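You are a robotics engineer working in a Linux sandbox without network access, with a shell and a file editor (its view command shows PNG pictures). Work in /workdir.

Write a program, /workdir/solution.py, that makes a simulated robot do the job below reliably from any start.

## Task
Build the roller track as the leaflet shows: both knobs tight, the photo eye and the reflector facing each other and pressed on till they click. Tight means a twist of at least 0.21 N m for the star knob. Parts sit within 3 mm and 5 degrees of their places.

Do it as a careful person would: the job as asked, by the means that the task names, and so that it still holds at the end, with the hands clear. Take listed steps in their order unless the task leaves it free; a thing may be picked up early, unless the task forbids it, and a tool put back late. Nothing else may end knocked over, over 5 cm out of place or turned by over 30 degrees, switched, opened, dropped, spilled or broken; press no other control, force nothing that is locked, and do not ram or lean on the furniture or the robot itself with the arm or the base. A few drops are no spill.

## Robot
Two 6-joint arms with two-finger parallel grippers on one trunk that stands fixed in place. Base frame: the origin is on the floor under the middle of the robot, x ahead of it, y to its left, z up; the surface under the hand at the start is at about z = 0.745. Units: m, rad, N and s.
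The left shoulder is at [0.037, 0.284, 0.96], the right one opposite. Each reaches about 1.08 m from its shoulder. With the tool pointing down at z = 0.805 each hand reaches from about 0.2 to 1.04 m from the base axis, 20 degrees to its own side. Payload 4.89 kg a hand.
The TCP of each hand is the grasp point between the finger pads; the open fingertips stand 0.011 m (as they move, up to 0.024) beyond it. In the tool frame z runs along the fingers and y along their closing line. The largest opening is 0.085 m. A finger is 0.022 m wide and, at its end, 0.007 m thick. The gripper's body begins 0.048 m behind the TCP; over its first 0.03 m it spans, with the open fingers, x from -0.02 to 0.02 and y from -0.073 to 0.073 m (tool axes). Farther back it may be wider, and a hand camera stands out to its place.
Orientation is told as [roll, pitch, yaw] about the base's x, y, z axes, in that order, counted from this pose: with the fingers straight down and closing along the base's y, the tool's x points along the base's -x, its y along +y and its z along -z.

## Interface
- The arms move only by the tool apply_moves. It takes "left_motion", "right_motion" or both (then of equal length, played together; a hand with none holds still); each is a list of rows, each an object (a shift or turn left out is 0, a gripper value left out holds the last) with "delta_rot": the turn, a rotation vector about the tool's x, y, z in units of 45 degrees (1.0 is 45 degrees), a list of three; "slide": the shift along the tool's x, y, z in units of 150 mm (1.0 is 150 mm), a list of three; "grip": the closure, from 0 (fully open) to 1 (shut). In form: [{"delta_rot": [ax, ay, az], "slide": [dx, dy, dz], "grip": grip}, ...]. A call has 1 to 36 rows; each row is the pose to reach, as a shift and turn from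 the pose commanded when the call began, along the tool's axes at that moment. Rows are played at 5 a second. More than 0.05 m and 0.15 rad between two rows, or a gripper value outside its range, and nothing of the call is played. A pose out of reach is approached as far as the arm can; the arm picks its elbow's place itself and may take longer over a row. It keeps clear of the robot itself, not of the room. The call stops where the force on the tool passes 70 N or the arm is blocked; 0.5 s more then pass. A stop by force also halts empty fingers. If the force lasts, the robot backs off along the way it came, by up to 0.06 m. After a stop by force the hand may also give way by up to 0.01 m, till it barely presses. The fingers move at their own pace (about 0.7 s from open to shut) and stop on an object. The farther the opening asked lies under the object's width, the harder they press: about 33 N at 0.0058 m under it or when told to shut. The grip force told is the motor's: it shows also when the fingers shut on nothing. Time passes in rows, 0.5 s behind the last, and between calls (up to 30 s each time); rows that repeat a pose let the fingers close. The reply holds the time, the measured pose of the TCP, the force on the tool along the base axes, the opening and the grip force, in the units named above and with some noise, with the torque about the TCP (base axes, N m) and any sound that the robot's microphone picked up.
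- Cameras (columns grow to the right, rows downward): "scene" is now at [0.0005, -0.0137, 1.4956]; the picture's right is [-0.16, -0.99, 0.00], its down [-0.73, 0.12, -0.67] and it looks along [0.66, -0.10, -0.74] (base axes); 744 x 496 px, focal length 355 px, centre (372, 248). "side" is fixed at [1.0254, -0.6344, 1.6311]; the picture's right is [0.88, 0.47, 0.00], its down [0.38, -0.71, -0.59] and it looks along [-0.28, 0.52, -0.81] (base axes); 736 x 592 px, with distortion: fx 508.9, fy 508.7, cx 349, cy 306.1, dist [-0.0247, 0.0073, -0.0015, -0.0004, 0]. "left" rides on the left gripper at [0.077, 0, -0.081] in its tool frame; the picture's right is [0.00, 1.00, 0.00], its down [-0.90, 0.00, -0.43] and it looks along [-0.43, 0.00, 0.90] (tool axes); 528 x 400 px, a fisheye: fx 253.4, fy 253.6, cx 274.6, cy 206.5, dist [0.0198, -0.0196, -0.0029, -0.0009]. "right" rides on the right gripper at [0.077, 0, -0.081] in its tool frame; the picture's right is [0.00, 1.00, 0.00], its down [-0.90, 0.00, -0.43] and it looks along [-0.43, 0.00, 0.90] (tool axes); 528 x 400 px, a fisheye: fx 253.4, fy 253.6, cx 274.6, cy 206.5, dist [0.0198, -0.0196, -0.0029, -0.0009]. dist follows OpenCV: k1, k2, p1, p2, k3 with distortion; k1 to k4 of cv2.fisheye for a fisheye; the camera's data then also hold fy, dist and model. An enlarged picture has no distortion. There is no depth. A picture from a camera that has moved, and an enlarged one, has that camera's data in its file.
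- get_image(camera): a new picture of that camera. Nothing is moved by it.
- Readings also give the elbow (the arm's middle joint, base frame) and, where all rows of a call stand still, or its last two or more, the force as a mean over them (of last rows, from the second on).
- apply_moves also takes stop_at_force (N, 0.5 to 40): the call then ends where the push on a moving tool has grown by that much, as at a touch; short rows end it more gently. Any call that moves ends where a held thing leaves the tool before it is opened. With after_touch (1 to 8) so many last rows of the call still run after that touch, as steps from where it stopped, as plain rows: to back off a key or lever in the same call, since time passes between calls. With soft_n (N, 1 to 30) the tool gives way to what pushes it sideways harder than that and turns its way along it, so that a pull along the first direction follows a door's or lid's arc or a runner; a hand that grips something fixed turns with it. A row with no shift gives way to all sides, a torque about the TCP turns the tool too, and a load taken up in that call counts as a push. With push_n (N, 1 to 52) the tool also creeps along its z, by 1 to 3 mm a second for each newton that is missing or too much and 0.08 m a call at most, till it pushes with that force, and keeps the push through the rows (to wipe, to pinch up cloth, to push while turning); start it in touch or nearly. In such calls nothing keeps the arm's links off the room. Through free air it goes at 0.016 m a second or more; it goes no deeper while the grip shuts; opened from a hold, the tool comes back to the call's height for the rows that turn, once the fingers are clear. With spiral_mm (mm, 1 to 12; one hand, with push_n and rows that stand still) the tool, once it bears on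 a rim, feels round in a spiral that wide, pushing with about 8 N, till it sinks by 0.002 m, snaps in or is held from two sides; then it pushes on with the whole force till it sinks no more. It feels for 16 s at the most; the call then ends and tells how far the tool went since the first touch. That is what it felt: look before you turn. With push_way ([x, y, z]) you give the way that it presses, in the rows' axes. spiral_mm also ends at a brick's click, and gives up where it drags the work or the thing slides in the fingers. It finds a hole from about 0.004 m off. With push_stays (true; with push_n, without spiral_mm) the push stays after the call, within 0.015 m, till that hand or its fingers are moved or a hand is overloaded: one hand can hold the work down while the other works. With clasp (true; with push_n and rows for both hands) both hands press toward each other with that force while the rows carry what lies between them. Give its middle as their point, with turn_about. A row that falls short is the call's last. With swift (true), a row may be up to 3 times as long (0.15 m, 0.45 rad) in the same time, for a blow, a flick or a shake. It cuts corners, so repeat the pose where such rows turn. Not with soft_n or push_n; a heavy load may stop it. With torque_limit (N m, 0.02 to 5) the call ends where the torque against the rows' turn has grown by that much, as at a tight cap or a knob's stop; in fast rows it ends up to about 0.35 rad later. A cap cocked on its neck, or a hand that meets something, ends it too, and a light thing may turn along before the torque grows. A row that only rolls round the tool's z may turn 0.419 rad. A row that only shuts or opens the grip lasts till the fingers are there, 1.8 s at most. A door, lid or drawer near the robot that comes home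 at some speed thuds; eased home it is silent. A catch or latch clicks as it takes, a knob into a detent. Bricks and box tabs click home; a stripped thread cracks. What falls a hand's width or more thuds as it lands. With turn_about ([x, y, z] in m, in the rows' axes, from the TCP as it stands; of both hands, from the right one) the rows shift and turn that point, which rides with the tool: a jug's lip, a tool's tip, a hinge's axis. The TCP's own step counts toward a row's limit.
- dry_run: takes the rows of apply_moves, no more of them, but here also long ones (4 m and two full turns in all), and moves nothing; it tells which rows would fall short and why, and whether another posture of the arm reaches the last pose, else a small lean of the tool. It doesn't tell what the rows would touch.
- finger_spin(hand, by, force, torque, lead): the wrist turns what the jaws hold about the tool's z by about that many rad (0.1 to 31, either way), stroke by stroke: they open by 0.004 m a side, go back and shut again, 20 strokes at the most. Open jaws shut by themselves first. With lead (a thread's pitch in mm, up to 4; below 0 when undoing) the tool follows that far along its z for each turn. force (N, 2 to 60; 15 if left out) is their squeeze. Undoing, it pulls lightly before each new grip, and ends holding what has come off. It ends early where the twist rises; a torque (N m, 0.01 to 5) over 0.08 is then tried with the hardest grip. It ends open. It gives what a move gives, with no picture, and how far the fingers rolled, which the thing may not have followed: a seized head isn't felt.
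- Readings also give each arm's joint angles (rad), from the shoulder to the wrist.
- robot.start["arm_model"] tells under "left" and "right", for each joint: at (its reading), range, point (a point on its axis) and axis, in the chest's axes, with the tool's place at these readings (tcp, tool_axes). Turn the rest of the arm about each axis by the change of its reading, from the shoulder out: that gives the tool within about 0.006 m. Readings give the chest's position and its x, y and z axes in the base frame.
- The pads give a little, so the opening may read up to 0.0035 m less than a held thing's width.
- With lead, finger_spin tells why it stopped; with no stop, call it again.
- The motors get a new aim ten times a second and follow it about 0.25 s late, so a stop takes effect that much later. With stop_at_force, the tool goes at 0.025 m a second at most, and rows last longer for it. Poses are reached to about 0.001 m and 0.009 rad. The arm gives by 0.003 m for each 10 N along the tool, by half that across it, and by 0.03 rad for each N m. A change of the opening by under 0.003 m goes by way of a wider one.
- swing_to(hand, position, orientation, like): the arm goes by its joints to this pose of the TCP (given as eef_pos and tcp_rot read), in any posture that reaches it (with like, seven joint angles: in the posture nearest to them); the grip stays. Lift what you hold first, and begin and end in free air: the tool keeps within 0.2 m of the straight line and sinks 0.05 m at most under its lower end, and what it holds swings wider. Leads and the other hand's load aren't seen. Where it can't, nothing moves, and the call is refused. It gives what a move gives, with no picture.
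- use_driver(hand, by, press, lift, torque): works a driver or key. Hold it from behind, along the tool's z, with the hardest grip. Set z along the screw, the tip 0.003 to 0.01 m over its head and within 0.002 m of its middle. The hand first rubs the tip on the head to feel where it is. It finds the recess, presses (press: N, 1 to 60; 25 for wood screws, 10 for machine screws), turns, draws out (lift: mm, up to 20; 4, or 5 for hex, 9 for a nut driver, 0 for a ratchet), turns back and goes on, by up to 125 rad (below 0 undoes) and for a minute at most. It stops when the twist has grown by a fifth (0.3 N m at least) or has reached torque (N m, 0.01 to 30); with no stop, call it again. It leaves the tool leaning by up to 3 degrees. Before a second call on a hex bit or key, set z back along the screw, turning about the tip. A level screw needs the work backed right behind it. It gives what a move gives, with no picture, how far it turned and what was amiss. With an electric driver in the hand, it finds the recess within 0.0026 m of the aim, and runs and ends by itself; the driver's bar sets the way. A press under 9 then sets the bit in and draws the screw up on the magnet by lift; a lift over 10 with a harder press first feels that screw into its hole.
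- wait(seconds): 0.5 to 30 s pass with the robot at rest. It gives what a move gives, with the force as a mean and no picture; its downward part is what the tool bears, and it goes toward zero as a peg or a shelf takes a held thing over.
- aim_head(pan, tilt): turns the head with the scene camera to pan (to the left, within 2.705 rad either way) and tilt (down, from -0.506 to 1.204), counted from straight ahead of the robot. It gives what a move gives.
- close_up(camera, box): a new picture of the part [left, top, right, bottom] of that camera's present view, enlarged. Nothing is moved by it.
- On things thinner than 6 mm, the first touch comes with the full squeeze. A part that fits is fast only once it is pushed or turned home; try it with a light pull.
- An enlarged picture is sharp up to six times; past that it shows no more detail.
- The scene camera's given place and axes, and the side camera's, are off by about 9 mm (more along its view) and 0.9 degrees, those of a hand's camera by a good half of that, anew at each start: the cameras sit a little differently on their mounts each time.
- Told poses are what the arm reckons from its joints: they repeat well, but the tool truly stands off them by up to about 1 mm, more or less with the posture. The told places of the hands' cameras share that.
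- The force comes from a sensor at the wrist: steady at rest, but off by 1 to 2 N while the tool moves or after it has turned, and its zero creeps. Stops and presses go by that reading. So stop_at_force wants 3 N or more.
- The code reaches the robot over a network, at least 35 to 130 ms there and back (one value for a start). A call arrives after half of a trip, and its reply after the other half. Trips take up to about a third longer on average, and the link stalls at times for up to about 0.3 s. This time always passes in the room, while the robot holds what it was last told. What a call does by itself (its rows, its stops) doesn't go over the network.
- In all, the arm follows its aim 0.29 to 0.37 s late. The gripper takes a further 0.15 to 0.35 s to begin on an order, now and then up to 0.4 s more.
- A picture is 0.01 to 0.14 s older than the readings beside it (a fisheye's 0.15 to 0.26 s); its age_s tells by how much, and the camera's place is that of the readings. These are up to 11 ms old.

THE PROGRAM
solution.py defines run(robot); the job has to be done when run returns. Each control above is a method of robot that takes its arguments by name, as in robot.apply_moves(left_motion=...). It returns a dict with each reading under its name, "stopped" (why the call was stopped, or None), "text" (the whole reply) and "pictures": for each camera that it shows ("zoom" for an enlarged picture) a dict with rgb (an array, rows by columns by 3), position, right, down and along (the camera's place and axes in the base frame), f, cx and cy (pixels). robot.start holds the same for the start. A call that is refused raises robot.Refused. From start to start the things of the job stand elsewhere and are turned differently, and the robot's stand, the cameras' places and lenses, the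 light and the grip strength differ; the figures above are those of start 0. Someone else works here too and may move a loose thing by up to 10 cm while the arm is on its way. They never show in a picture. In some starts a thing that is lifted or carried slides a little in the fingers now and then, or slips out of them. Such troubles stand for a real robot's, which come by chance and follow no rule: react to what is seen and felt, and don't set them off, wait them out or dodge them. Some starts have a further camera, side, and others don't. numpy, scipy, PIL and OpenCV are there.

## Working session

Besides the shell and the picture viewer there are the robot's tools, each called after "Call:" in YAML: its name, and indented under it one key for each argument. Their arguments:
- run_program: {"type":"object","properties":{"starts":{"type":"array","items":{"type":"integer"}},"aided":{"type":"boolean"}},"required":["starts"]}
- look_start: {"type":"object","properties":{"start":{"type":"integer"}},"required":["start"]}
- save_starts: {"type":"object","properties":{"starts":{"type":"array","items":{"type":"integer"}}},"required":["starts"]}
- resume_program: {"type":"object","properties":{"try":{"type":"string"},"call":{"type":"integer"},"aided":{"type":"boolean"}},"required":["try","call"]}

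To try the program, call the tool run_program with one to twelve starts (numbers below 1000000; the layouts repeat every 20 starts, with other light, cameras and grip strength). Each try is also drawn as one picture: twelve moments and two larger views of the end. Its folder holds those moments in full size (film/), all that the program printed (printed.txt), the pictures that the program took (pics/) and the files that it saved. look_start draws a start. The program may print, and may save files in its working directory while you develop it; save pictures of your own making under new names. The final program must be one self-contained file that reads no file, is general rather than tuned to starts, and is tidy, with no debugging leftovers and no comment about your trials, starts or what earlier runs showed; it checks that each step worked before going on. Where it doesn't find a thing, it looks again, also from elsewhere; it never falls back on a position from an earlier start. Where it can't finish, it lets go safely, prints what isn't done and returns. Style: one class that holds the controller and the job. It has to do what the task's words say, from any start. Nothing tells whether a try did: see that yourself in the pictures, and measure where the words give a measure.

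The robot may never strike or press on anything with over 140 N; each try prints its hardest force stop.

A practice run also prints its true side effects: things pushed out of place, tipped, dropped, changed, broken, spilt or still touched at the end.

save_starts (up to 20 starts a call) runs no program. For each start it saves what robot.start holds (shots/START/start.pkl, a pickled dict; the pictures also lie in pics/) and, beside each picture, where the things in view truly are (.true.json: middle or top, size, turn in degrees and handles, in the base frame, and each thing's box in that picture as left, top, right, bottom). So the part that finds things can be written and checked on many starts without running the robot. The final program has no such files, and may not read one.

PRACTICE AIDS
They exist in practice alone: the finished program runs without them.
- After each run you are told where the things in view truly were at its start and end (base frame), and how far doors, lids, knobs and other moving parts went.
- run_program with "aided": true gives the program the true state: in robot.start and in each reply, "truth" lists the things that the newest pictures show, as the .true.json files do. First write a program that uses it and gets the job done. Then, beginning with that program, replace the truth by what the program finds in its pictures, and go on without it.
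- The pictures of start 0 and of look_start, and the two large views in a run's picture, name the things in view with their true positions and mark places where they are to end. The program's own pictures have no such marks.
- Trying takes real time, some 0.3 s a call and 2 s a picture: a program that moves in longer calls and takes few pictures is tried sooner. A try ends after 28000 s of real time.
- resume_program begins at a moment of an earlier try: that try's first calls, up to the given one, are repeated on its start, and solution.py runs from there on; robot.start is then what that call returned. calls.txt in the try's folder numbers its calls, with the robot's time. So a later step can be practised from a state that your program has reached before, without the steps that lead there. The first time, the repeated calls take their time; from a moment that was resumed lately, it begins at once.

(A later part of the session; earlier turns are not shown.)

```bash
cd /workdir && cat src/50_find.py
```

```text
    # ------------------------------------------------------------------ finding things

    def chart(self, views, colour, height, blockers=()):
        """A colour's share in each cell of the map, at a height (mm) over the table, and where that is seen."""
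        cells = np.array([[CELL, 0, MAP_X[0]], [0, CELL, MAP_Y[0]], [0, 0, TABLE + height * MM], [0, 0, 1]])
        total = np.zeros((*self.grid.shape[:2], 2), np.float32)
        for view in views:
            hidden = np.zeros(view.size[::-1], np.float32)
            for solids, pose in [(view.fingers[3:], view.tool), *blockers]:
                for solid in solids:
                    outline = self.project(view, self.carry(pose, solid.corners)).clip(-5000, 5000)
                    cv2.fillConvexPoly(hidden, cv2.convexHull(outline.astype(np.int32)), 1)
            free = 1 - cv2.dilate(hidden, np.ones((7, 7)))
            lens = np.array([[view.f, 0, view.centre[0]], [0, view.f, view.centre[1]], [0, 0, 1]])
            total += cv2.warpPerspective(np.dstack([view.colours[colour] * free, free]),
                                         lens @ np.linalg.inv(self.camera(view))[:3] @ cells, total.shape[1::-1],
                                         flags=cv2.INTER_LINEAR | cv2.WARP_INVERSE_MAP)
        return total[..., 0] / (total[..., 1] + 0.01), total[..., 1] > 0.5

    @staticmethod
    def blobs(mask, least):
        """The connected regions of a mask, without what is narrower than so many cells; the largest first."""
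        mask = cv2.morphologyEx(mask.astype(np.uint8), cv2.MORPH_OPEN, np.ones((least, least)))
        count, labels = cv2.connectedComponents(mask, connectivity=4)
        return [labels == label + 1 for label in np.argsort(-np.bincount(labels.ravel(), minlength=count)[1:])[:40]]

    def map_table(self, views):
        """Finds the table's top, the wall behind it and the leaflets that lean before the wall."""
        share = self.chart(views, "table", 0)[0]
        sure = self.blobs(share > 0.6, 5)
        if not sure:
            raise RuntimeError("the table is not in sight")
        bare = self.blobs(share > 0.12, 4)[0]
        outline = cv2.boxPoints(cv2.minAreaRect(cv2.findNonZero(sure[0].astype(np.uint8))))
        top = cv2.fillConvexPoly(np.zeros(bare.shape, np.uint8), outline.astype(np.int32), 1)
        self.table = cv2.erode(top, np.ones((9, 9))) > 0
        wall = self.grid[self.table][:, 0].max() / MM
        solids = [self.block((wall, wall + 100), 1500, (0, 1000))]
        for blob in self.blobs(self.table & ~bare, 35):
            x, y = self.grid[blob].T / MM
            if x.max() > wall - 60:
                sides = y[x < x.min() + 40].min(), y[x < x.min() + 40].max()
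                solids.append(self.solid([(x.min() + back, side, z) for back, z in LEAFLET for side in sides]))
                self.table &= cv2.dilate(blob.astype(np.uint8), np.ones((5, 5))) == 0
        self.room = [([solid], self.pose((0, 0, TABLE))) for solid in solids]

    def map_clutter(self, views):
        """Makes an obstacle of each small thing on the table that is not a part of the job."""
        self.clutter = []
        share, seen = self.chart(views, "table", 0, self.obstacles()[len(self.room):])
        for blob in self.blobs(cv2.dilate((self.table & seen & (share < 0.3)).astype(np.uint8), np.ones((3, 3))), 7):
            rim = cv2.convexHull((self.grid[blob] / MM).astype(np.float32))[:, 0]
            if np.ptp(rim, axis=0).max() < 130:
                self.clutter.append(([self.solid([(x, y, z) for x, y in rim for z in (0, 35)])], self.pose((0, 0, TABLE))))

    def on_table(self, points):
        cells = np.rint((points[..., :2] - self.grid[0, 0]) / CELL).astype(int).clip(0, np.array(self.table.shape[::-1]) - 1)
        return self.table[cells[..., 1], cells[..., 0]]

    def spots(self, views, kind, count, blockers):
        """The poses on the table where a thing's colour best fills its outline and ends there, with that score."""
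        colour, length, width, height = LOOKS[kind]
        share = self.chart(views, colour, height, blockers)[0]
        half = int(np.hypot(length, width) / 2 * MM / CELL) + 6
        y, x = np.mgrid[-half:half + 1, -half:half + 1] * CELL / MM
        best, yaws = np.full(share.shape, -1.0), np.zeros(share.shape)
        for yaw in np.arange(0, np.pi, min(0.2, 8 / max(length, width))):
            out = np.maximum(np.abs(x * np.cos(yaw) + y * np.sin(yaw)) - length / 2,
                             np.abs(y * np.cos(yaw) - x * np.sin(yaw)) - width / 2)
            core, rim = np.clip(0.5 - out / 2, 0, 1), np.clip(3.5 - np.abs(out - 6), 0, 1)
            score = cv2.filter2D(share, -1, core / core.sum() - 0.8 * rim / rim.sum())
            best, yaws = np.maximum(score, best), np.where(score > best, yaw, yaws)
        if kind == "reflector":
            best *= np.clip(0.5 + 15 * cv2.blur(self.chart(views, "red", height)[0], (23, 23)), 0, 1)
        best[~self.table], found = -1, []
        while len(found) < count and best.max() > 0.3:
            peak = np.unravel_index(best.argmax(), best.shape)
            pose = self.pose((*self.grid[peak], TABLE + height * MM * (kind == "roller")), (0, 0, yaws[peak]))
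            found.append((pose, best[peak]))
            best[np.all(np.abs((self.grid - self.grid[peak]) @ pose[:2, :2]) < (0.8 * length * MM, width * MM), axis=-1)] = -1
        return found

    def identify(self, views, kind, guess, reach, blockers):
        """The best fit of a thing near a guess, whichever way it faces, in the view that shows it best."""
        shape = self.track() if kind == "bed" else self.shapes[kind]
        points = self.carry(guess, shape.edges[::5, 0])
        view = max(views, key=lambda view: self.in_sight(view, points, blockers).mean()
                   - np.linalg.norm(self.camera(view)[:3, 3] - guess[:3, 3]))
        rise, tilt = (3, 6) if kind == "roller" else (0.15, 0.2)
        ways = {"bed": 2, "eye": 4, "reflector": 4}.get(kind, 1)
        spread = reach, reach, rise, 0.2, tilt, 3 + 400 / max(LOOKS[kind][1:3])
        fits = [self.fit(view, shape, guess @ self.at(yaw=2 * np.pi * k / ways), spread, blockers, guess) for k in range(ways)]
        return max(filter(None, fits), key=lambda fit: fit.merit, default=None)

    def find(self, views, kind, count, blockers=()):
        """Up to so many things of a kind, the surest first."""
        fits = [(self.identify(views, kind, pose, 14 if kind == "bed" else 8, blockers), score)
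                for pose, score in self.spots(views, kind, count + 3, blockers)]
        found, least = [], 0.3 if kind in ("bed", "cradle") else 0.45
        for fit, _ in sorted((pair for pair in fits if pair[0]), key=lambda pair: -pair[0].merit - pair[1]):
            if fit.edge > least and fit.colour > 0.5 and all(self.apart(fit.pose, other.pose)[0] > 0.012 for other in found):
                found.append(Record(kind=kind, pose=fit.pose))
        return found[:count]

    def survey(self):
        """Looks over the table with both hands, each time from a little elsewhere, and finds what is on it."""
        views, (dx, dy, yaw) = [], SURVEY_SHIFTS[self.surveys % len(SURVEY_SHIFTS)]
        self.surveys += 1
        for hand in sorted(SIDE, key=lambda hand: hand != self.hand):
            self.use(hand)
            for x, y in SURVEY:
                self.travel(self.down(x + dx, (y + dy) * SIDE[hand], 1.1, yaw * SIDE[hand]), opening=0.085)
                views.append(self.look(FAR_BOX))
        self.map_table(views)
        beds = self.find(views, "bed", 1)
        if not beds:
            raise RuntimeError("the bed is not in sight")
        self.bed, self.loose = beds[0].pose, []
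        for hand in sorted(SIDE, key=lambda hand: hand != self.hand):
            if self.mount[hand] is self.told_mount:
                self.use(hand)
                self.calibrate()
        self.map_table(views)
        built = [(self.shapes[kind].solids, self.bed @ place) for kind, place in self.built]
        wanted = Counter(["cradle"] + [kind for kind, _ in self.steps()[len(self.built):]])
        self.loose = [thing for kind, count in wanted.items() for thing in self.find(views, kind, count, built)]
        self.map_clutter(views)

    def calibrate(self):
        """Finds how the working hand's camera sits on its mount, from views of the bed."""
        hand, shape, views = self.hand, self.track(), []
        for shift, height, yaw in ((0.1, 1.02, 0), (-0.1, 1.02, 0), (0, 0.95, 1.5), (0, 0.95, -1.5)):
            goal = self.down(*self.bed[:2, 3] + (0.03 * np.cos(yaw), shift + 0.03 * np.sin(yaw)), height, yaw)
            while not self.reaches(hand, goal):
                goal[:2, 3] += 0.02 * ((0.45, 0.2 * SIDE[hand]) - goal[:2, 3])
            self.travel(goal, opening=0.085)
            views.append(self.look(FAR_BOX))
        for spread in ((14, 14, 8, 1.5, 1.5, 3), (3, 3, 3, 0.7, 0.7, 1)):
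            fits = [self.fit(view, shape, self.bed, spread) for view in views]
            fits = [fit for fit in fits if fit and fit.edge > 0.3]
            if len(fits) < 3:
                raise RuntimeError("the bed is not where it was seen")

            def unpack(values):
                return (self.told_mount @ self.pose(values[:3] * 0.004, values[3:6] * 0.008),
                        self.bed @ self.at(values[6] * 30, values[7] * 30, 0, values[8] * 0.1))

            def misfit(values):
                mount, bed = unpack(values)
                parts = [values]
                for fit in fits:
                    view, points = fit.seen.view, fit.seen.points[::len(fit.seen.points) // 12]
                    parts.append((self.project(view, self.carry(bed, points), view.tool @ mount)
                                  - self.project(view, self.carry(fit.pose, points))).ravel())
                return np.concatenate(parts)

            self.bed = self.resting(self.bed)
            self.mount[hand], self.bed = unpack(least_squares(misfit, np.zeros(9), loss="soft_l1").x)
```

```bash
cd /workdir && cat src/60_job.py
```

```text
    # ------------------------------------------------------------------ planning

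    def steps(self):
        """What the leaflet shows, in its order: each part's kind and its place on the bed."""
        sides, quarter = (-POST_Y, POST_Y), np.pi / 2
        return ([("frame", self.at(0, y, BED_TOP)) for y in sides]
                + [("roller", self.at(x, 0, BED_TOP + 28, quarter)) for x in NOTCHES[:5]]
                + [("stop", self.at(NOTCHES[5], 0, BED_TOP, quarter))]
                + [("rail", self.at(0, y, FRAME_TOP)) for y in sides]
                + [("knob", self.at(POST_X, y, RAIL_TOP)) for y in sides]
                + [("eye", self.at(-POST_X, -POST_Y, RAIL_TOP, quarter)),
                   ("reflector", self.at(-POST_X, POST_Y, RAIL_TOP, -quarter))])

    def turns(self, kind):
        """The turns about its z that leave a part looking the same."""
        count = {"knob": 6, "eye": 1, "reflector": 1}.get(kind, 2)
        return [self.at(yaw=2 * np.pi * k / count) for k in range(count)]

    def grasps(self, kind, way, leans):
        """The tool's poses in a part's frame for one way of gripping it from above, and what each costs."""
        (turn, width, middle), (ways, heights, shifts) = way, GRIPS[kind]
        options = list(product((0, 180), enumerate(heights), shifts, leans))
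        poses = [self.at(middle, yaw=np.radians(turn + flip)) @ self.at(-shift, 0, height + 11 * abs(np.sin(lean)))
                 @ self.pose(turn=(0, lean, 0)) @ self.at(z=self.fingertip(width * MM) / MM) @ DOWN
                 for flip, (_, height), shift, lean in options]
        costs = [0.2 * rank + 0.012 * abs(shift - shifts[0]) + abs(lean) + 0.1 * (width - ways[0][1])
                 for _, (rank, _), shift, lean in options]
        return np.array(poses), np.array(costs)

    def hindrance(self, hand, tools, opening, obstacles):
        """What it costs to bring a hand down to each pose: more if crowded or failed before, infinite out of reach."""
        fine = np.array([self.reaches(hand, tool) and self.reaches(hand, self.raised(tool, 0.09)) for tool in tools])
        costs = np.full(len(tools), np.inf)
        gaps = self.clearance(self.carry(tools[fine], self.hand_points(opening)), obstacles)
        costs[fine] = np.where(gaps > 0, np.exp(-np.abs(gaps) / 0.003), 1 - gaps / 0.001)
        for failed, tool in self.failures:
            costs += 0.6 * (failed == hand) * np.exp(-np.abs((tools - tool)[:, :3] / (0.3, 0.3, 0.3, 0.01)).max(axis=(1, 2)))
        return costs

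    def plan(self, kind, place, things):
        """The best choice of part, hand, grasp and turn at its place; no turn where the part must be moved first."""
        plans = []
        for leans in LEANS:
            for way, hand in product(GRIPS[kind][0], SIDE):
                (grasps, costs), width = self.grasps(kind, way, leans), way[1] * MM
                turns, placing = [None], [np.full(len(grasps), RELAY_COST)]
                for turn in self.turns(kind) if kind != "knob" or leans == LEANS[0] else ():
                    tools = self.bed @ place @ turn @ grasps
                    facing = tools[:, :3, 0] @ self.bed[:3, 0] * (kind in ("frame", "rail"))
                    hindrance = self.hindrance(hand, tools, width + 4 * MM, self.obstacles())
                    placing.append(np.where(hindrance < 1, hindrance / 2, 2 * hindrance) - facing / 4)
                    turns.append(turn)
                for thing, (spare, extra) in product(things, SPARES):
                    tools, opening = self.level(thing.pose) @ grasps, width + spare * MM
                    total = self.hindrance(hand, tools, opening, self.obstacles(thing)) + placing + costs + extra
                    turn, grasp = np.unravel_index(total.argmin(), total.shape)
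                    plans.append(Record(thing=thing, hand=hand, grasp=grasps[grasp], width=width, opening=opening,
                                        turn=turns[turn], cost=total.min() + 0.1 * (hand != self.hand)))
            best = min(plans, key=lambda plan: plan.cost, default=None)
            if best and best.cost < 0.8:
                break
        return best if best and np.isfinite(best.cost) else None

    def free_spot(self, place):
        """A pose on the table to set the held part down in: clear of everything, and good to fetch it from."""
        kind, grasp = self.held.kind, np.linalg.inv(self.held.pose)
        height = TABLE - self.shapes[kind].corners[:, 2].min()
        spots = np.array([self.pose((x, y, height), (0, 0, yaw)) for x, y, yaw in product(
            np.arange(0.3, 0.85, 0.03), np.arange(-0.48, 0.49, 0.03), np.arange(8) * np.pi / 4)])
        points = self.carry(spots, self.shapes[kind].edges[::12, 0])
        room = self.clearance(points, self.obstacles(), 0.05) * self.on_table(points).all(1)
        ranks = np.hypot(spots[:, 0, 3] - 0.5, spots[:, 1, 3]) - 20 * room
        spots = spots[np.argsort(ranks)[:min(500, np.count_nonzero(room > 0.015))]]
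        spots = spots[self.hindrance(self.hand, spots @ grasp, self.held.width + 0.01, self.obstacles()) < 0.1]
        if not len(spots):
            raise RuntimeError("there is no free spot")
        for spot in spots[:60:5]:
            plan = self.plan(kind, place, [Record(kind=kind, pose=spot)])
            if plan and plan.turn is not None:
                return spot
        return spots[0]

    # ------------------------------------------------------------------ handling a part

    def pick(self, kind, place):
        """Looks closely at the best part of a kind and lifts it; returns the plan that it followed."""
        long = kind in ("frame", "rail")
        for _ in range(3):
            plan = self.plan(kind, place, [thing for thing in self.loose if thing.kind == kind])
            if not plan:
                raise RuntimeError(f"no {kind} is found within reach")
            thing, expected = plan.thing, plan.thing.pose
            self.use(plan.hand)
            self.attempt = plan.hand, self.level(expected) @ plan.grasp
            self.travel(self.attempt[1] @ self.at(z=-140 if long else -80), plan.opening)
            fit = self.identify([self.look(FAR_BOX if long else CLOSE_BOX)], kind, expected, 9, self.obstacles(thing))
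            if not fit or fit.edge < 0.4 or fit.colour < 0.3:
                raise RuntimeError(f"the {kind} is not where it was seen")
            thing.pose = fit.pose
            if self.apart(expected, fit.pose)[1] < 0.5:
                break
        tool = self.level(thing.pose) @ plan.grasp
        self.move(self.raised(tool, 0.035))
        if not self.feel(tool, 8, 4 * MM):
            raise RuntimeError("the fingers met something")
        self.grip(0)
        if abs(self.reading[self.hand + "_opening"] - plan.width) > 3 * MM:
            raise RuntimeError(f"the {kind} is not between the fingers")
        self.loose = [other for other in self.loose if other is not thing]
        self.held = Record(kind=kind, width=plan.width, pose=np.linalg.inv(self.tool(self.hand)) @ thing.pose)
        self.held.pose[1, 3] = np.linalg.inv(plan.grasp)[1, 3]
        self.move(self.raised(tool, 0.03))
        return plan

    def look_at_held(self, view):
        """Finds how the held part sits in the fingers: as it was gripped, unless the picture shows that it slid."""
        shape, guess = self.shapes[self.held.kind], view.tool @ self.held.pose
        long = self.held.kind in ("frame", "rail")
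        kept = self.fit(view, shape, guess, (1.5, 1, 0.3, 0.3, 0.3 + long, 0.3 + 0.5 * long), (), view.tool)
        slid = self.fit(view, shape, guess, (10, 1.5, 8, 1, 10, 1), (), view.tool)
        fit = slid if not kept or (slid and slid.merit > kept.merit + 0.1) else kept
        if not fit or fit.edge < 0.4:
            raise RuntimeError(f"the {self.held.kind} sits askew in the fingers")
        self.held.pose = np.linalg.inv(view.tool) @ fit.pose
        return fit.pose

    def look_at_bed(self, view, blockers):
        fit = self.fit(view, self.track(), self.resting(self.bed), (4, 4, 1, 0.2, 0.2, 1.5), blockers)
        if not fit or fit.edge < 0.3:
            raise RuntimeError("the bed is not where it was seen")
        self.bed = fit.pose

    def insert(self, place):
        """Lines the held part up with its place and lowers it till it rests; returns the mm that it stays above."""
        kind = self.held.kind
        entry, vantage = DROPS[kind]
        over = self.at(y=-place[1, 3] / MM if kind in ("frame", "rail") else 0, z=vantage) @ place
        self.attempt = self.hand, self.bed @ place @ np.linalg.inv(self.held.pose)
        self.travel(self.bed @ over @ np.linalg.inv(self.held.pose))
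        view = self.look(LONG_BOX if kind in ("frame", "rail") else NEAR_BOX)
        self.look_at_bed(view, [(self.shapes[kind].solids, self.look_at_held(view))])
        goal = self.bed @ place @ np.linalg.inv(self.held.pose)

        def above(height):
            return self.raised(goal, height * MM)

        def left():
            return (self.tool(self.hand)[2, 3] - goal[2, 3]) / MM

        self.move(above(entry + 8))
        self.feel(above(entry + 2), 6, 2 * MM)
        if entry > 20 and self.feel(above(entry - 14), 4, 2 * MM):
            any(self.feel(above(5), 10, 4 * MM) for _ in range(4))
        if not self.reading["stopped"]:
            self.feel(above(-3), 5, 1.5 * MM)
        return left()

    def release(self):
        """Opens the fingers a little and draws the hand up."""
        self.held = None
        self.grip(min(0.085, self.reading[self.hand + "_opening"] + 8 * MM))
        self.move(self.raised(self.aim[self.hand], 0.07))

    def set_down(self, place):
        kind, spot = self.held.kind, self.free_spot(place)
        goal = spot @ np.linalg.inv(self.held.pose)
        self.travel(self.raised(goal, 0.03))
        self.feel(self.raised(goal, 0.015), 8, 3 * MM)
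        self.feel(self.raised(goal, -4 * MM), 4, 1.5 * MM)
        self.release()
        self.loose.append(Record(kind=kind, pose=spot))

    def tighten(self):
        """Runs the knob down its stud till the twist rises."""
        self.held, rolled = None, 0
        while rolled < 70:
            self.reading = self.robot.finger_spin(hand=self.hand, by=25, force=15, torque=KNOB_TWIST, lead=1.0)
            self.aim[self.hand] = self.tool(self.hand)
            rolled += max(3, self.reading.get("fingers rolled", 0))
            if "twist" in (self.reading["stopped"] or ""):
                return
        raise RuntimeError("the knob does not get tight")

    def press_on(self, left):
        """Presses the held part down its post till it clicks."""
        goal = self.raised(self.aim[self.hand], -(left + 7) * MM)
        for _ in range(4):
            if self.clicks or self.reading[self.hand + "_force"][2] > 25:
                break
            self.feel(goal, 10, MM)
        return self.clicks > 0

    def check(self, kind, place):
        """Makes sure from above that a part sits in its place."""
        view = self.look(FAR_BOX)
        self.look_at_bed(view, [(self.shapes[kind].solids, self.bed @ place)])
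        goal = self.bed @ place
        fit = self.fit(view, self.shapes[kind], goal, (4, 4, 1, 1, 2, 3), self.obstacles(), goal)
        if not fit or fit.edge < 0.4 or self.apart(goal, fit.pose)[0] > 3 * MM:
            raise RuntimeError(f"the {kind} does not sit in its place")

    # ------------------------------------------------------------------ the job

    def build(self, kind, place):
        """Takes one part to its place, or to a spot from where a hand can do that."""
        plan = self.pick(kind, place)
        if plan.turn is None:
            self.set_down(place)
            return
        for _ in range(3):
            self.clicks = 0
            left = self.insert(place @ plan.turn)
            if kind in ("eye", "reflector"):
                seated = left < 12 and self.press_on(left)
            else:
                seated = left < (6.5 if kind == "knob" else 3)
            if seated:
                break
            self.move(self.raised(self.aim[self.hand], (DROPS[kind][1] - left) * MM))
        else:
            raise RuntimeError(f"the {kind} does not go into its place")
        if kind == "knob":
            self.tighten()
        self.release()
        self.check(kind, place)
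        self.built.append((kind, place))

    def recover(self, place):
        """Frees the working hand after a trouble."""
        if self.held:
            self.set_down(place)
        elif self.hand:
            self.release()

    def run(self):
        steps, troubles, stale = self.steps(), 0, True
        for _ in range(60):
            if len(self.built) == len(steps) or troubles > 5:
                break
            done, (kind, place) = len(self.built), steps[len(self.built)]
            try:
                if stale:
                    self.recover(place)
                    for hand in SIDE if not self.surveys else ():
                        self.use(hand)
                    self.survey()
                stale = False
                self.build(kind, place)
                troubles *= len(self.built) == done
            except (RuntimeError, self.robot.Refused) as trouble:
                print(f"{kind}: {trouble}")
                troubles, stale = troubles + 1, True
                self.failures += [self.attempt] if self.attempt else []
            self.attempt = None
        if len(self.built) < len(steps):
            print("Not done:", ", ".join(kind for kind, _ in steps[len(self.built):]))
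            self.recover(place)
        self.park()


def run(robot):
    RollerTrack(robot).run()
```

```bash
cd /workdir && cat dev/trace.py dev/ins.py dev/shots.py dev/off.py dev/sv0.py dev/data.py dev/build.py; ls runs shots | head -120
```

```text
# ---------------------------------------------------------------- dev wrapper (not in the final file)
import pickle as _pk, time as _tm, re as _re, traceback as _tb
_OUT = None
def _say(*a):
    print(*a, file=_OUT, flush=True)
def _f(v, n=1): return '(' + ' '.join('%.*f' % (n, x) for x in np.ravel(v)) + ')'
def _p6(T): return _f(T[:3, 3] * 1000) + _f(np.degrees(Rotation.from_matrix(T[:3, :3]).as_rotvec()), 2)
class _Proxy:
    def __init__(s, robot):
        s.r = robot; s.start = robot.start; s.Refused = robot.Refused; s.log = []; s.t = None; s.truth = robot.start.get('truth')
    def __getattr__(s, name):
        def call(**kw):
            try: r = getattr(s.r, name)(**kw)
            except s.Refused as e:
                s.log.append((name, kw, str(e))); _say('#%d REFUSED' % len(s.log), name, e); raise
            q = dict(r); q['pictures'] = {k: {a: b for a, b in p.items() if a != 'rgb'} for k, p in (r.get('pictures') or {}).items()}
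            s.log.append((name, kw, q))
            if r.get('truth'): s.truth = r['truth']
            h = s.t.hand
            if h and h + '_eef_pos' in r:
                opts = {k: v for k, v in kw.items() if 'motion' not in k and k != 'hand'}
                extra = [l for l in r['text'].split('\n') if not _re.match(r'(left|right)[_ ]|chest|head|time_s', l)]
                p = np.array(r[h + '_eef_pos']) * 1000 - (0, 0, 745)
                _say('  #%d' % len(s.log), h[0], '' if name == 'apply_moves' else name, opts or '', _f(p), 'F' + _f(r[h + '_force']), 'T' + _f(r[h + '_wrist_torque'], 2),
                     'o%.1f g%.0f' % (r[h + '_opening'] * 1000, r[h + '_grip_force']), ' | '.join(extra).replace("the force on the tool changed by as much as was asked; the commanded pose now lies on the row's line, as far along as the tool got", 'FORCE')[:400])
            return r
        return call
class _Dev(RollerTrack):
    shots = []
    quiet = False
    def find(s, *a, **k):
        s.quiet = True
        try: return super().find(*a, **k)
        finally: s.quiet = False
    def plan(s, kind, *a):
        p = super().plan(kind, *a)
        if p: _say('plan', kind, p.hand, _p6(p.thing.pose), _p6(p.grasp), 'o%.0f c%.2f' % (p.opening * 1000, p.cost), 'RELAY' if p.turn is None else '')
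        return p
    def fit(s, view, shape, guess, spread, *a, **k):
        r = RollerTrack.fit(s, view, shape, guess, spread, *a, **k)
        name = ([n for n, v in s.shapes.items() if v is shape] + ['track'])[0]
        if s.quiet: return r
        if r is None: _say('    fit', name, None)
        else:
            _say('    fit', name, 'd' + _p6(np.linalg.inv(guess) @ r.pose), 'e%.2f c%.2f m%.2f n%d' % (r.edge, r.colour, r.merit, len(r.seen.points)))
            s.shots.append((len(s.robot.log), name, s.project(view, s.carry(r.pose, r.seen.points)).astype(np.float32), r.edge, r.colour))
        return r
def _traced(name):
    def method(s, *a, **k):
        _say('>', name, *[x if isinstance(x, (str, int, float)) else getattr(x, 'kind', '') for x in a], 't=%.0f' % s.reading['time_s'])
        try:
            r = getattr(super(_Dev, s), name)(*a, **k)
            if name == 'insert': _say('< LEFT', s.held.kind, '%.1f' % r)
            if name == 'survey':
                _say('< bed', _p6(s.bed), [_p6(np.linalg.inv(s.told_mount) @ s.mount[h]) for h in SIDE])
                for t in s.loose: _say('<   ', t.kind, _p6(t.pose))
            return r
        except Exception as e:
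            _say('!', name, repr(e)); raise
    return method
for _n in ('survey', 'calibrate', 'pick', 'insert', 'set_down', 'tighten', 'press_on', 'check', 'inspect', 'stand_up', 'hand_over', 'recover', 'build'):
    if hasattr(RollerTrack, _n): setattr(_Dev, _n, _traced(_n))
_MAIN = _Dev
#EXTRA#
def run(robot):
    global _OUT
    _OUT = open('dev.txt', 'w'); p = _Proxy(robot); t = _MAIN(p); p.t = t; t0 = _tm.time(); c0 = _tm.process_time()
    try: t.run()
    except Exception:
        _say(_tb.format_exc()); print('CRASH', _tb.format_exc()[-300:])
    _say('real %.0f s cpu %.0f s calls %d' % (_tm.time() - t0, _tm.process_time() - c0, len(p.log)))
    st = dict(robot.start); st['pictures'] = {}
    _pk.dump((st, p.log, t.shots), open('log.pkl', 'wb'))
"""ins.py RUN kinds [all] : one line per insert"""
import sys,glob,re
kinds=sys.argv[2].split(',')
for d in sorted(glob.glob(f'/workdir/runs/{sys.argv[1]}*')):
    L=open(d+'/dev.txt').read().split('\n'); i=0
    for i,l in enumerate(L):
        if l.startswith('> insert'):
            j=i+1
            while j<len(L) and not L[j].startswith(('< LEFT','! insert')): j+=1
            if j>=len(L): continue
            B=L[i:j]; fits=[b for b in B if 'fit ' in b]; kind=fits[0].split()[1] if fits else '?'
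            if kind not in kinds: continue
            rows=[b for b in B if 'stop_at_force' in b]; P=[[float(x) for x in re.search(r'\} \(([^)]*)\)',r).group(1).split()] for r in rows]
            left=float(L[j].split()[-1]) if 'LEFT' in L[j] else None
            st=[round(p[2]-P[-1][2]+(left or 0),1) for p,r in zip(P,rows) if 'stopped' in r]
            if len(sys.argv)<4 and len(st)<=1 and left is not None and left<3: continue
            dx=[round(P[-1][k]-P[0][k],1) for k in (0,1)] if P else None
            print(d[-7:],re.search(r'#(\d+) (\w)',B[1]).groups(),kind,'LEFT',left,'stops',st,'dxy',dx,*[re.search(r'd\(.*\)',x).group(0)+x.split()[-2] for x in fits[:2] if 'None' not in x])
"""shots.py run_dir first_call last_call [names] -> /tmp/m.png of fit overlays"""
import sys,pickle,glob,cv2,numpy as np
sys.path.insert(0,'/workdir/dev'); from mont import mont
def load(run):
    st,log,shots=pickle.load(open(run+'/log.pkl','rb'))
    files=sorted(glob.glob(run+'/pics/*_zoom.png'),key=lambda f:int(f.split('/')[-1].split('_')[0]))
    calls=[i+1 for i,l in enumerate(log) if l[0]=='close_up']
    return st,log,shots,dict(zip(calls,files))
if __name__=='__main__':
    run=glob.glob('/workdir/runs/'+sys.argv[1]+'*')[0]; st,log,shots,pic=load(run)
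    want=[c for c in pic if any((int(a.split('-')[0])<=c<=int(a.split('-')[-1])) for a in sys.argv[2].split(','))]
    size=int(sys.argv[3]) if len(sys.argv)>3 else 528; ims=[]
    for c in want:
        im=cv2.resize(cv2.imread(pic[c])[...,::-1].copy(),(size,size),interpolation=cv2.INTER_CUBIC if size>528 else cv2.INTER_AREA); k=size/528
        for j,s in enumerate([s for s in shots if s[0]==c][:16]):
            if len(sys.argv)>4: break
            for u in (s[2]+.5)*k-.5: cv2.circle(im,(int(u[0]*16),int(u[1]*16)),10,[(255,0,0),(255,255,0),(255,0,255)][j%3],-1,cv2.LINE_AA,4)
        ims.append(im)
    mont(ims,min(len(ims),1600//size),'/tmp/m.png',labels=want)
"""offline helpers"""
import sys,glob,pickle,time,os
sys.path.insert(0,'/workdir/dev')
import numpy as np, cv2
from mont import mont
np.set_printoptions(suppress=True,precision=2,linewidth=200)
src=''.join(open(f).read() for f in sorted(glob.glob('/workdir/src/*.py')))
exec(compile(src,'/tmp/all.py','exec')); open('/tmp/all.py','w').write(src)
_shapes=None
def blank():
    global _shapes
    t=RollerTrack.__new__(RollerTrack)
    a=CAMERA_TILT; M=t.pose(CAMERA_PLACE); M[:3,:3]=np.array([[0,1,0],[-np.cos(a),0,-np.sin(a)],[-np.sin(a),0,np.cos(a)]]).T
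    t.told_mount=M; t.mount={h:M for h in SIDE}; t.table_tint={h:np.array([-.22,.11]) for h in SIDE}
    t.hands={}; t.grid=np.dstack(np.meshgrid(np.arange(*MAP_X,CELL),np.arange(*MAP_Y,CELL))); t.hand=t.table=t.bed=t.held=t.attempt=None; t.room,t.clutter,t.loose,t.built,t.failures=[],[],[],[],[]; t.surveys=t.clicks=0
    _shapes=_shapes or t.make_shapes(); t.shapes=_shapes
    return t
def mk(t,l):
    t.reading=l[4]; v=t.make_view(l[1],l[3]['pictures']['zoom']); v.tag=l[0]; return v
def draw(t,v,fits,crop=None,size=400,fingers=False):
    im=v.tone.clip(0,255).astype(np.uint8)
    P=[t.project(v,t.carry(f.pose,f.seen.points)) for f in fits if f]
    lo,hi=np.zeros(2),v.size.astype(float)
    if crop and P:
        A=np.vstack(P); c=(A.min(0)+A.max(0))/2; r=(A.max(0)-A.min(0)).max()/2*crop; lo,hi=c-r,c+r
    k=size/(hi-lo).max(); im=cv2.warpAffine(im,np.array([[k,0,-lo[0]*k],[0,k,-lo[1]*k]]),(size,size),flags=cv2.INTER_CUBIC)
    for p in P:
        for u in (p-lo)*k: cv2.circle(im,(int(u[0]*16),int(u[1]*16)),8,(255,0,0),-1,cv2.LINE_AA,4)
    if fingers:
        for s in v.fingers[:1]+v.fingers[3:]:
            h=cv2.convexHull(((t.project(v,t.carry(v.tool,s.corners))-lo)*k).clip(-5000,5000).astype(np.int32)); cv2.polylines(im,[h],True,(255,255,0),1)
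    return im
KIND={'track bed':'bed','side frame':'frame','guide rail':'rail','conveyor roller':'roller','end stop':'stop','star knob':'knob','photo eye':'eye','reflector':'reflector','roller cradle':'cradle'}
def truepose(t,th):
    k=KIND[th['name']]; yaw=np.radians(th['yaw']); c=np.array(th['centre'])
    if k in('roller','stop','eye'): yaw+=np.pi/2
    if k=='reflector': yaw-=np.pi/2
    T=t.pose([c[0],c[1],c[2] if k=='roller' else TABLE],(0,0,yaw))
    if k=='eye': T=T@t.at(-2.5)
    if k=='reflector': T=T@t.at(-1.5)
    return T
from shots import load
class Replay:
    """views of a dev run, by call number"""
    def __init__(s,run):
        s.dir=glob.glob('/workdir/runs/'+run+'*')[0]; s.start,s.log,s.shots,s.pic=load(s.dir)
    def reading(s,c):
        for l in s.log[:c][::-1]:
            if isinstance(l[2],dict) and 'left_eef_pos' in l[2]: return l[2]
        return s.start
    def view(s,t,c):
        t.reading=s.reading(c); p=dict(s.log[c-1][2]['pictures']['zoom']); p['rgb']=cv2.imread(s.pic[c])[...,::-1]
        return t.make_view(s.log[c-1][1]['camera'],p)
def f(v,n=1): return '(' + ' '.join('%.*f' % (n, x) for x in np.ravel(v)) + ')'
def p6(T): return f(T[:3, 3] * 1000) + f(np.degrees(Rotation.from_matrix(T[:3, :3]).as_rotvec()), 2)
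def recal(t,hand,views):
    it=iter(views); t.hand=hand; t.travel=lambda *a,**k:None; t.look=lambda b:next(it); t.calibrate(); del t.travel,t.look
exec(open('/workdir/dev/off.py').read())
from data import logs
def setup(s,T,L,cal=True):
    t=blank(); t.loose,t.built,t.clutter,t.held=[],[],[],None
    V=[mk(t,l) for l in L if l[0] in('survey','cal')]
    t.bed=truepose(t,[th for th in T if th['name']=='track bed'][0])
    if cal:
        for h in SIDE: recal(t,h,[v for v in V if v.tag=='cal' and v.hand==h])
    return t,V
import json
def truth(s,extra=()):
    T={}
    for f in glob.glob(f'/workdir/shots/{s%20}/pics/*.true.json'):
        d=json.load(open(f)); d=d if isinstance(d,list) else d.get('things',d)
        for th in d: T[(th['name'],tuple(np.round(th['centre'],2)))]=th
    for th in extra:
        if all(k[0]!=th['name'] or np.linalg.norm(np.array(v['centre'])-th['centre'])>.01 for k,v in T.items()): T[(th['name'],tuple(np.round(th['centre'],2)))]=th
    return list(T.values())
import glob,pickle,re
def logs():
    for f in sorted(glob.glob('/workdir/runs/00[78]_start*/log.pkl'),key=lambda f:int(re.findall(r'start(\d+)',f)[0])):
        T,L=pickle.load(open(f,'rb')); yield int(re.findall(r'start(\d+)',f)[0]),T,L
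"""build.py final | dev [extra.py ...]"""
import sys,glob
src=''.join(open(f).read() for f in sorted(glob.glob('/workdir/src/*.py')))
if sys.argv[1]!='final':
    src+=open('/workdir/dev/trace.py').read().replace('#EXTRA#',''.join(open('/workdir/dev/'+f).read() for f in sys.argv[2:]))
compile(src,'solution.py','exec'); open('/workdir/solution.py','w').write(src); print(len(src.split('\n')),'lines')
runs:
002_start0
003_start0
004_start0
005_start0
006_start0
007_start1
007_start2
008_start10
008_start11
008_start13
008_start14
008_start17
008_start3
008_start4
008_start5
008_start6
008_start9
009_start0
010_start0
011_start0
011_start1
011_start2
011_start3
012_start0
012_start3
012_start4
012_start5
013_start21
013_start22
013_start24
013_start25
013_start27
013_start28
013_start30
013_start31
013_start32
013_start34

shots:
0
1
10
11
12
13
14
15
16
17
18
19
2
3
4
5
6
7
8
9
```

```bash
cd /workdir && grep -n "" runs/013_start24/dev.txt | sed -n '60,190p' | cut -c1-220
```

```text
60:<    reflector (466.0 26.8 745.0)(0.00 0.01 137.06)
61:> build frame  t=116
62:> pick frame  t=116
63:plan frame right (748.7 -278.5 745.0)(-0.00 -0.02 178.26) (0.0 0.0 38.1)(180.00 -0.00 0.00) o24 c0.24 
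64:  #41 r   (748.6 -278.6 177.6) F(0.1 -0.7 0.3) T(0.11 0.02 0.01) o24.5 g0 
65:    fit frame d(-1.1 -0.1 0.1)(-0.00 0.05 -0.08) e0.79 c0.98 m1.42 n444
66:  #43 r   (749.6 -278.8 72.9) F(-0.3 -0.7 0.1) T(0.10 -0.03 0.02) o24.5 g0 
67:  #44 r  {'stop_at_force': 8} (750.0 -278.5 38.1) F(-0.2 0.0 0.5) T(0.01 -0.04 -0.01) o24.5 g0 
68:  #45 r   (750.0 -278.5 38.3) F(-0.5 -0.3 1.4) T(0.02 0.25 -0.05) o16.0 g35 
69:  #46 r   (749.7 -278.5 68.0) F(0.2 0.1 -4.1) T(-0.02 0.01 0.00) o16.0 g34 
70:> insert  t=143
71:  #47 r   (607.9 -39.7 137.9) F(4.6 2.6 -3.4) T(-0.26 0.71 0.04) o16.0 g35 
72:    fit frame d(0.2 0.0 0.8)(-0.01 -0.32 0.04) e0.79 c0.92 m1.33 n244
73:    fit frame d(0.2 0.0 1.0)(-0.01 -0.24 0.04) e0.79 c0.92 m1.46 n239
74:    fit track d(-0.3 0.3 0.3)(0.00 -0.03 -0.05) e0.58 c0.95 m1.13 n251
75:  #49 r   (561.4 -38.1 131.4) F(4.7 2.7 -3.6) T(-0.27 0.74 0.05) o16.0 g35 
76:  #50 r  {'stop_at_force': 6} (561.7 -37.7 125.6) F(-0.5 0.1 -3.6) T(-0.03 -0.08 -0.01) o16.0 g35 
77:  #51 r  {'stop_at_force': 4} (561.8 -37.8 109.5) F(-0.2 0.0 -3.3) T(-0.01 -0.02 0.01) o16.0 g35 
78:  #52 r  {'stop_at_force': 10} (561.4 -37.6 60.6) F(0.2 -0.2 -3.8) T(0.03 0.02 -0.01) o16.0 g35 
79:  #53 r  {'stop_at_force': 5} (561.6 -37.6 56.5) F(-0.5 -0.5 -1.9) T(0.13 0.02 0.03) o16.0 g35 stopped in row 6 (right hand): FORCE
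80:< LEFT frame 1.0
81:  #54 r   (561.6 -37.6 56.5) F(-0.1 -0.2 -0.1) T(0.02 -0.01 0.00) o23.5 g0 
82:  #55 r   (561.6 -37.7 126.0) F(-0.4 -0.5 -0.4) T(0.07 -0.05 -0.02) o23.5 g0 
83:> check frame  t=164
84:    fit track d(0.4 -0.4 0.3)(0.05 -0.01 -0.04) e0.72 c0.77 m1.27 n366
85:    fit frame d(0.0 0.2 0.7)(-0.03 -0.09 0.22) e0.85 c0.99 m1.53 n350
86:> build frame  t=164
87:> pick frame  t=164
88:plan frame right (706.1 -241.9 745.0)(-0.00 0.01 -0.26) (0.0 0.0 38.1)(0.00 180.00 0.00) o30 c-0.24 
89:  #57 r   (705.5 -241.5 178.1) F(-4.4 -2.8 -0.7) T(0.29 -0.68 -0.06) o29.5 g0 
90:    fit frame d(1.1 0.1 0.0)(0.00 -0.07 -0.03) e0.76 c0.97 m1.38 n444
91:  #59 r   (706.8 -241.5 73.3) F(-4.7 -2.9 -0.3) T(0.33 -0.72 -0.04) o29.5 g0 
92:  #60 r  {'stop_at_force': 8} (706.8 -241.2 37.7) F(0.2 0.0 0.2) T(-0.01 0.03 0.01) o29.5 g0 
93:  #61 r   (706.8 -241.2 37.8) F(-0.3 -0.2 0.7) T(-0.03 -0.05 -0.02) o16.0 g35 
94:  #62 r   (707.1 -241.4 68.1) F(0.4 -0.2 -4.3) T(0.02 0.07 -0.01) o16.0 g35 
95:> insert  t=179
96:  #63 r   (607.6 -40.5 138.1) F(4.8 2.3 -3.9) T(-0.23 0.74 0.03) o16.0 g35 
97:    fit frame d(-0.0 -0.0 0.8)(0.01 0.48 -0.04) e0.80 c0.95 m1.36 n238
98:    fit frame d(-0.0 -0.0 1.0)(0.05 0.45 -0.05) e0.81 c0.95 m1.48 n236
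99:    fit track d(-0.2 0.3 0.7)(-0.04 0.02 0.18) e0.68 c0.96 m1.23 n638
100:  #65 r   (653.1 -41.9 131.5) F(4.6 2.6 -3.8) T(-0.28 0.71 0.03) o16.0 g35 
101:  #66 r  {'stop_at_force': 6} (653.3 -41.8 125.4) F(-0.3 -0.5 -3.3) T(0.07 -0.05 0.02) o16.0 g35 
102:  #67 r  {'stop_at_force': 4} (653.5 -42.1 109.6) F(0.2 0.7 -3.6) T(-0.10 0.03 -0.01) o16.0 g35 
103:  #68 r  {'stop_at_force': 10} (653.6 -41.1 97.7) F(0.6 0.8 -1.3) T(-0.30 0.06 0.03) o16.0 g35 stopped in row 6 (right hand): FORCE
104:  #69 r  {'stop_at_force': 10} (653.6 -41.2 97.7) F(-0.4 0.6 -1.8) T(-0.22 -0.01 0.02) o16.0 g35 stopped in row 3 (right hand): FORCE
105:  #70 r  {'stop_at_force': 10} (653.6 -41.2 97.7) F(-0.1 0.5 -2.1) T(-0.12 0.02 0.03) o16.0 g35 stopped in row 3 (right hand): FORCE
106:  #71 r  {'stop_at_force': 10} (653.6 -41.2 97.7) F(0.7 0.1 -2.9) T(0.03 0.02 0.00) o16.0 g35 stopped in row 3 (right hand): FORCE
107:< LEFT frame 42.3
108:  #72 r   (652.9 -41.8 131.4) F(-0.8 0.1 -20.8) T(0.07 -0.39 0.01) o17.5 g35 
109:  #73 r   (654.3 -42.0 138.0) F(-0.5 -0.2 -18.4) T(0.02 -0.15 -0.05) o16.8 g35 
110:> insert  t=198
111:  #74 r   (610.5 -39.6 147.2) F(-0.2 -0.3 -0.4) T(0.02 -0.04 -0.02) o0.0 g28 stopped in row 5 (right hand): the held thing left the tool; the commanded pose is now the measured one
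112:! insert RuntimeError('it slipped out of the fingers')
113:! build RuntimeError('it slipped out of the fingers')
114:> recover  t=200
115:  #75 r   (610.4 -39.7 146.7) F(-0.5 -0.2 -0.5) T(0.01 -0.09 -0.02) o8.0 g0 
116:  #76 r   (610.0 -39.5 216.5) F(0.1 -0.1 -0.7) T(0.01 0.01 -0.02) o8.0 g0 
117:> survey t=204
118:  #77 r   (470.7 -489.7 354.2) F(-3.5 -2.2 -0.9) T(0.23 -0.53 -0.04) o85.3 g0 
119:  #79 r   (790.1 -489.8 354.6) F(-4.2 -2.3 -1.0) T(0.23 -0.65 -0.05) o85.3 g0 
120:  #81 r   (739.9 -179.6 355.0) F(-4.0 -2.3 -0.3) T(0.25 -0.61 -0.06) o85.3 g0 
121:  #83 r   (470.3 -169.8 355.1) F(-3.6 -2.2 -0.7) T(0.24 -0.57 -0.05) o85.3 g0 
122:  #85 r   (401.0 -779.6 405.0) F(-6.2 -3.6 -1.0) T(0.38 -0.96 -0.08) o85.3 g0 
123:  #86 l   (470.2 489.4 355.5) F(0.0 -0.3 -0.1) T(0.05 0.02 0.00) o85.3 g0 
124:  #88 l   (790.4 489.9 355.2) F(0.2 0.1 -0.3) T(0.00 0.05 0.00) o85.3 g0 
125:  #90 l   (740.1 179.3 356.0) F(0.5 -0.1 -0.6) T(0.04 0.09 -0.01) o85.3 g0 
126:  #92 l   (470.4 170.0 355.7) F(0.3 0.1 -0.5) T(0.01 0.05 -0.02) o85.3 g0 
127:< bed (602.0 -39.1 745.0)(-0.01 0.06 -91.73) ['(-1.8 -6.6 -4.8)(0.09 -0.61 0.17)', '(1.0 4.1 1.1)(-0.06 -0.02 -0.28)']
128:<    cradle (689.2 196.1 745.0)(-0.00 -0.00 89.49)
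129:<    frame (646.8 -39.4 745.0)(0.01 0.02 88.19)
130:<    roller (741.5 198.2 762.0)(-0.45 0.46 89.57)
131:<    roller (740.0 62.5 759.3)(1.61 -1.17 109.55)
132:<    roller (358.2 28.4 760.0)(-0.88 0.21 150.26)
133:<    roller (578.7 350.1 759.5)(-0.56 0.46 102.42)
134:<    roller (819.4 215.1 759.9)(7.71 -0.12 174.24)
135:<    stop (792.6 -61.9 745.0)(0.05 0.00 7.87)
136:<    rail (623.7 -386.7 745.0)(0.02 0.03 1.81)
137:<    rail (706.3 -327.6 745.0)(-0.01 0.01 176.15)
138:<    knob (760.0 -125.8 745.0)(0.00 -0.00 4.79)
139:<    knob (652.1 -479.3 745.0)(0.00 -0.00 7.09)
140:<    eye (735.2 295.3 745.0)(0.00 -0.01 111.07)
141:<    reflector (464.7 27.4 745.0)(-0.01 0.00 151.76)
142:> build frame  t=246
143:> pick frame  t=246
144:plan frame left (646.8 -39.4 745.0)(0.01 0.02 88.19) (0.0 0.0 49.1)(180.00 -0.00 0.00) o30 c0.25 
145:  #94 l   (646.5 -39.9 190.1) F(2.6 1.4 -1.2) T(-0.08 0.38 -0.01) o29.5 g0 
146:    fit frame d(-6.2 -0.7 0.0)(0.00 0.00 0.03) e0.46 c0.93 m0.78 n424
147:  #96 l   (647.7 -46.3 85.1) F(2.7 1.3 -1.4) T(-0.07 0.39 0.01) o29.5 g0 
148:  #97 l  {'stop_at_force': 8} (647.8 -46.4 49.4) F(0.1 -0.1 -0.6) T(0.01 0.02 0.00) o29.5 g0 
149:  #98 l   (648.0 -46.4 49.6) F(1.0 -0.1 0.1) T(0.01 0.04 0.02) o16.0 g35 
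150:  #99 l   (647.5 -46.4 79.8) F(0.1 0.2 -4.2) T(-0.05 0.01 -0.02) o16.0 g34 
151:> insert  t=278
152:  #100 l   (605.2 -39.5 155.0) F(-5.6 -3.1 -1.8) T(0.26 -0.80 -0.02) o16.0 g35 
153:  #101 l   (602.3 -39.4 150.1) F(-6.1 -2.9 -1.3) T(0.21 -0.87 -0.01) o16.0 g35 
154:    fit frame d(-0.4 1.2 0.0)(-0.04 -0.19 0.00) e0.26 c0.85 m0.48 n282
155:    fit frame d(6.2 0.2 14.3)(0.19 -7.22 -0.48) e0.39 c0.76 m0.63 n257
156:! insert RuntimeError('the frame sits askew in the fingers')
157:! build RuntimeError('the frame sits askew in the fingers')
158:> recover  t=288
159:> set_down  t=288
160:plan frame left (390.0 -150.0 745.0)(0.00 0.00 135.00) (0.0 0.0 38.1)(180.00 -0.00 0.00) o30 c-0.15 
161:  #103 l   (390.6 -150.6 80.4) F(-1.9 -0.6 -3.6) T(0.03 -0.29 -0.01) o16.0 g34 
162:  #104 l  {'stop_at_force': 8} (391.0 -150.3 65.0) F(0.2 -0.3 -3.7) T(0.02 0.03 0.00) o16.0 g35 
163:  #105 l  {'stop_at_force': 4} (391.2 -150.9 46.2) F(0.1 0.0 -4.0) T(-0.02 0.00 0.01) o16.0 g35 
164:  #106 l   (391.2 -150.9 46.2) F(0.4 0.3 0.0) T(-0.03 0.05 0.00) o23.5 g0 
165:  #107 l   (391.0 -150.7 116.3) F(0.0 0.5 -0.3) T(-0.07 0.00 -0.01) o23.5 g0 
166:> survey t=306
167:  #108 l   (450.0 410.1 355.4) F(-1.7 -1.1 1.0) T(0.09 -0.26 0.00) o85.3 g0 
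168:  #109 l   (450.1 410.0 355.4) F(-1.8 -0.8 1.2) T(0.06 -0.28 -0.01) o85.3 g0 
169:  #111 l   (769.9 410.1 354.2) F(-1.9 -0.9 0.7) T(0.07 -0.27 0.00) o85.3 g0 
170:  #113 l   (720.2 100.6 354.8) F(-1.9 -0.6 0.6) T(0.02 -0.27 0.00) o85.3 g0 
171:  #115 l   (450.4 90.3 355.0) F(-1.5 -0.9 1.0) T(0.06 -0.23 0.00) o85.3 g0 
172:  #117 l   (400.4 780.1 405.0) F(-2.4 -1.6 1.3) T(0.14 -0.36 0.00) o85.3 g0 
173:  #118 r   (449.8 -410.2 355.0) F(-5.4 -2.7 -0.8) T(0.26 -0.82 -0.05) o85.3 g0 
174:  #120 r   (769.4 -409.5 354.2) F(-5.8 -2.9 -1.1) T(0.28 -0.88 -0.05) o85.3 g0 
175:  #122 r   (719.7 -99.8 354.7) F(-5.2 -3.1 -1.3) T(0.31 -0.79 -0.05) o85.3 g0 
176:  #124 r   (449.7 -90.0 355.3) F(-5.4 -3.0 -1.1) T(0.31 -0.81 -0.05) o85.3 g0 
177:< bed (602.2 -39.5 745.0)(-0.03 0.06 -91.61) ['(-1.8 -6.6 -4.8)(0.09 -0.61 0.17)', '(1.0 4.1 1.1)(-0.06 -0.02 -0.28)']
178:<    cradle (689.1 199.3 745.0)(-0.00 0.00 89.72)
179:<    frame (389.1 -146.5 745.0)(0.01 0.01 134.81)
180:<    roller (740.1 61.3 759.8)(3.63 -2.62 110.40)
181:<    roller (359.0 27.5 759.5)(-0.16 0.04 150.22)
182:<    roller (741.8 198.7 760.7)(0.07 -0.07 89.63)
183:<    roller (578.7 351.5 760.7)(-2.32 1.88 102.76)
184:<    roller (819.4 214.6 760.2)(7.99 -0.57 174.74)
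185:<    stop (793.2 -62.2 745.0)(-0.00 0.01 7.91)
186:<    rail (623.8 -387.0 745.0)(0.00 0.01 1.85)
187:<    rail (706.6 -327.0 745.0)(-0.00 -0.03 176.07)
188:<    knob (652.1 -479.4 745.0)(-0.00 0.00 3.89)
189:<    knob (760.2 -125.8 745.0)(0.00 -0.00 0.97)
190:<    eye (734.5 294.5 745.0)(0.01 0.01 106.88)
```

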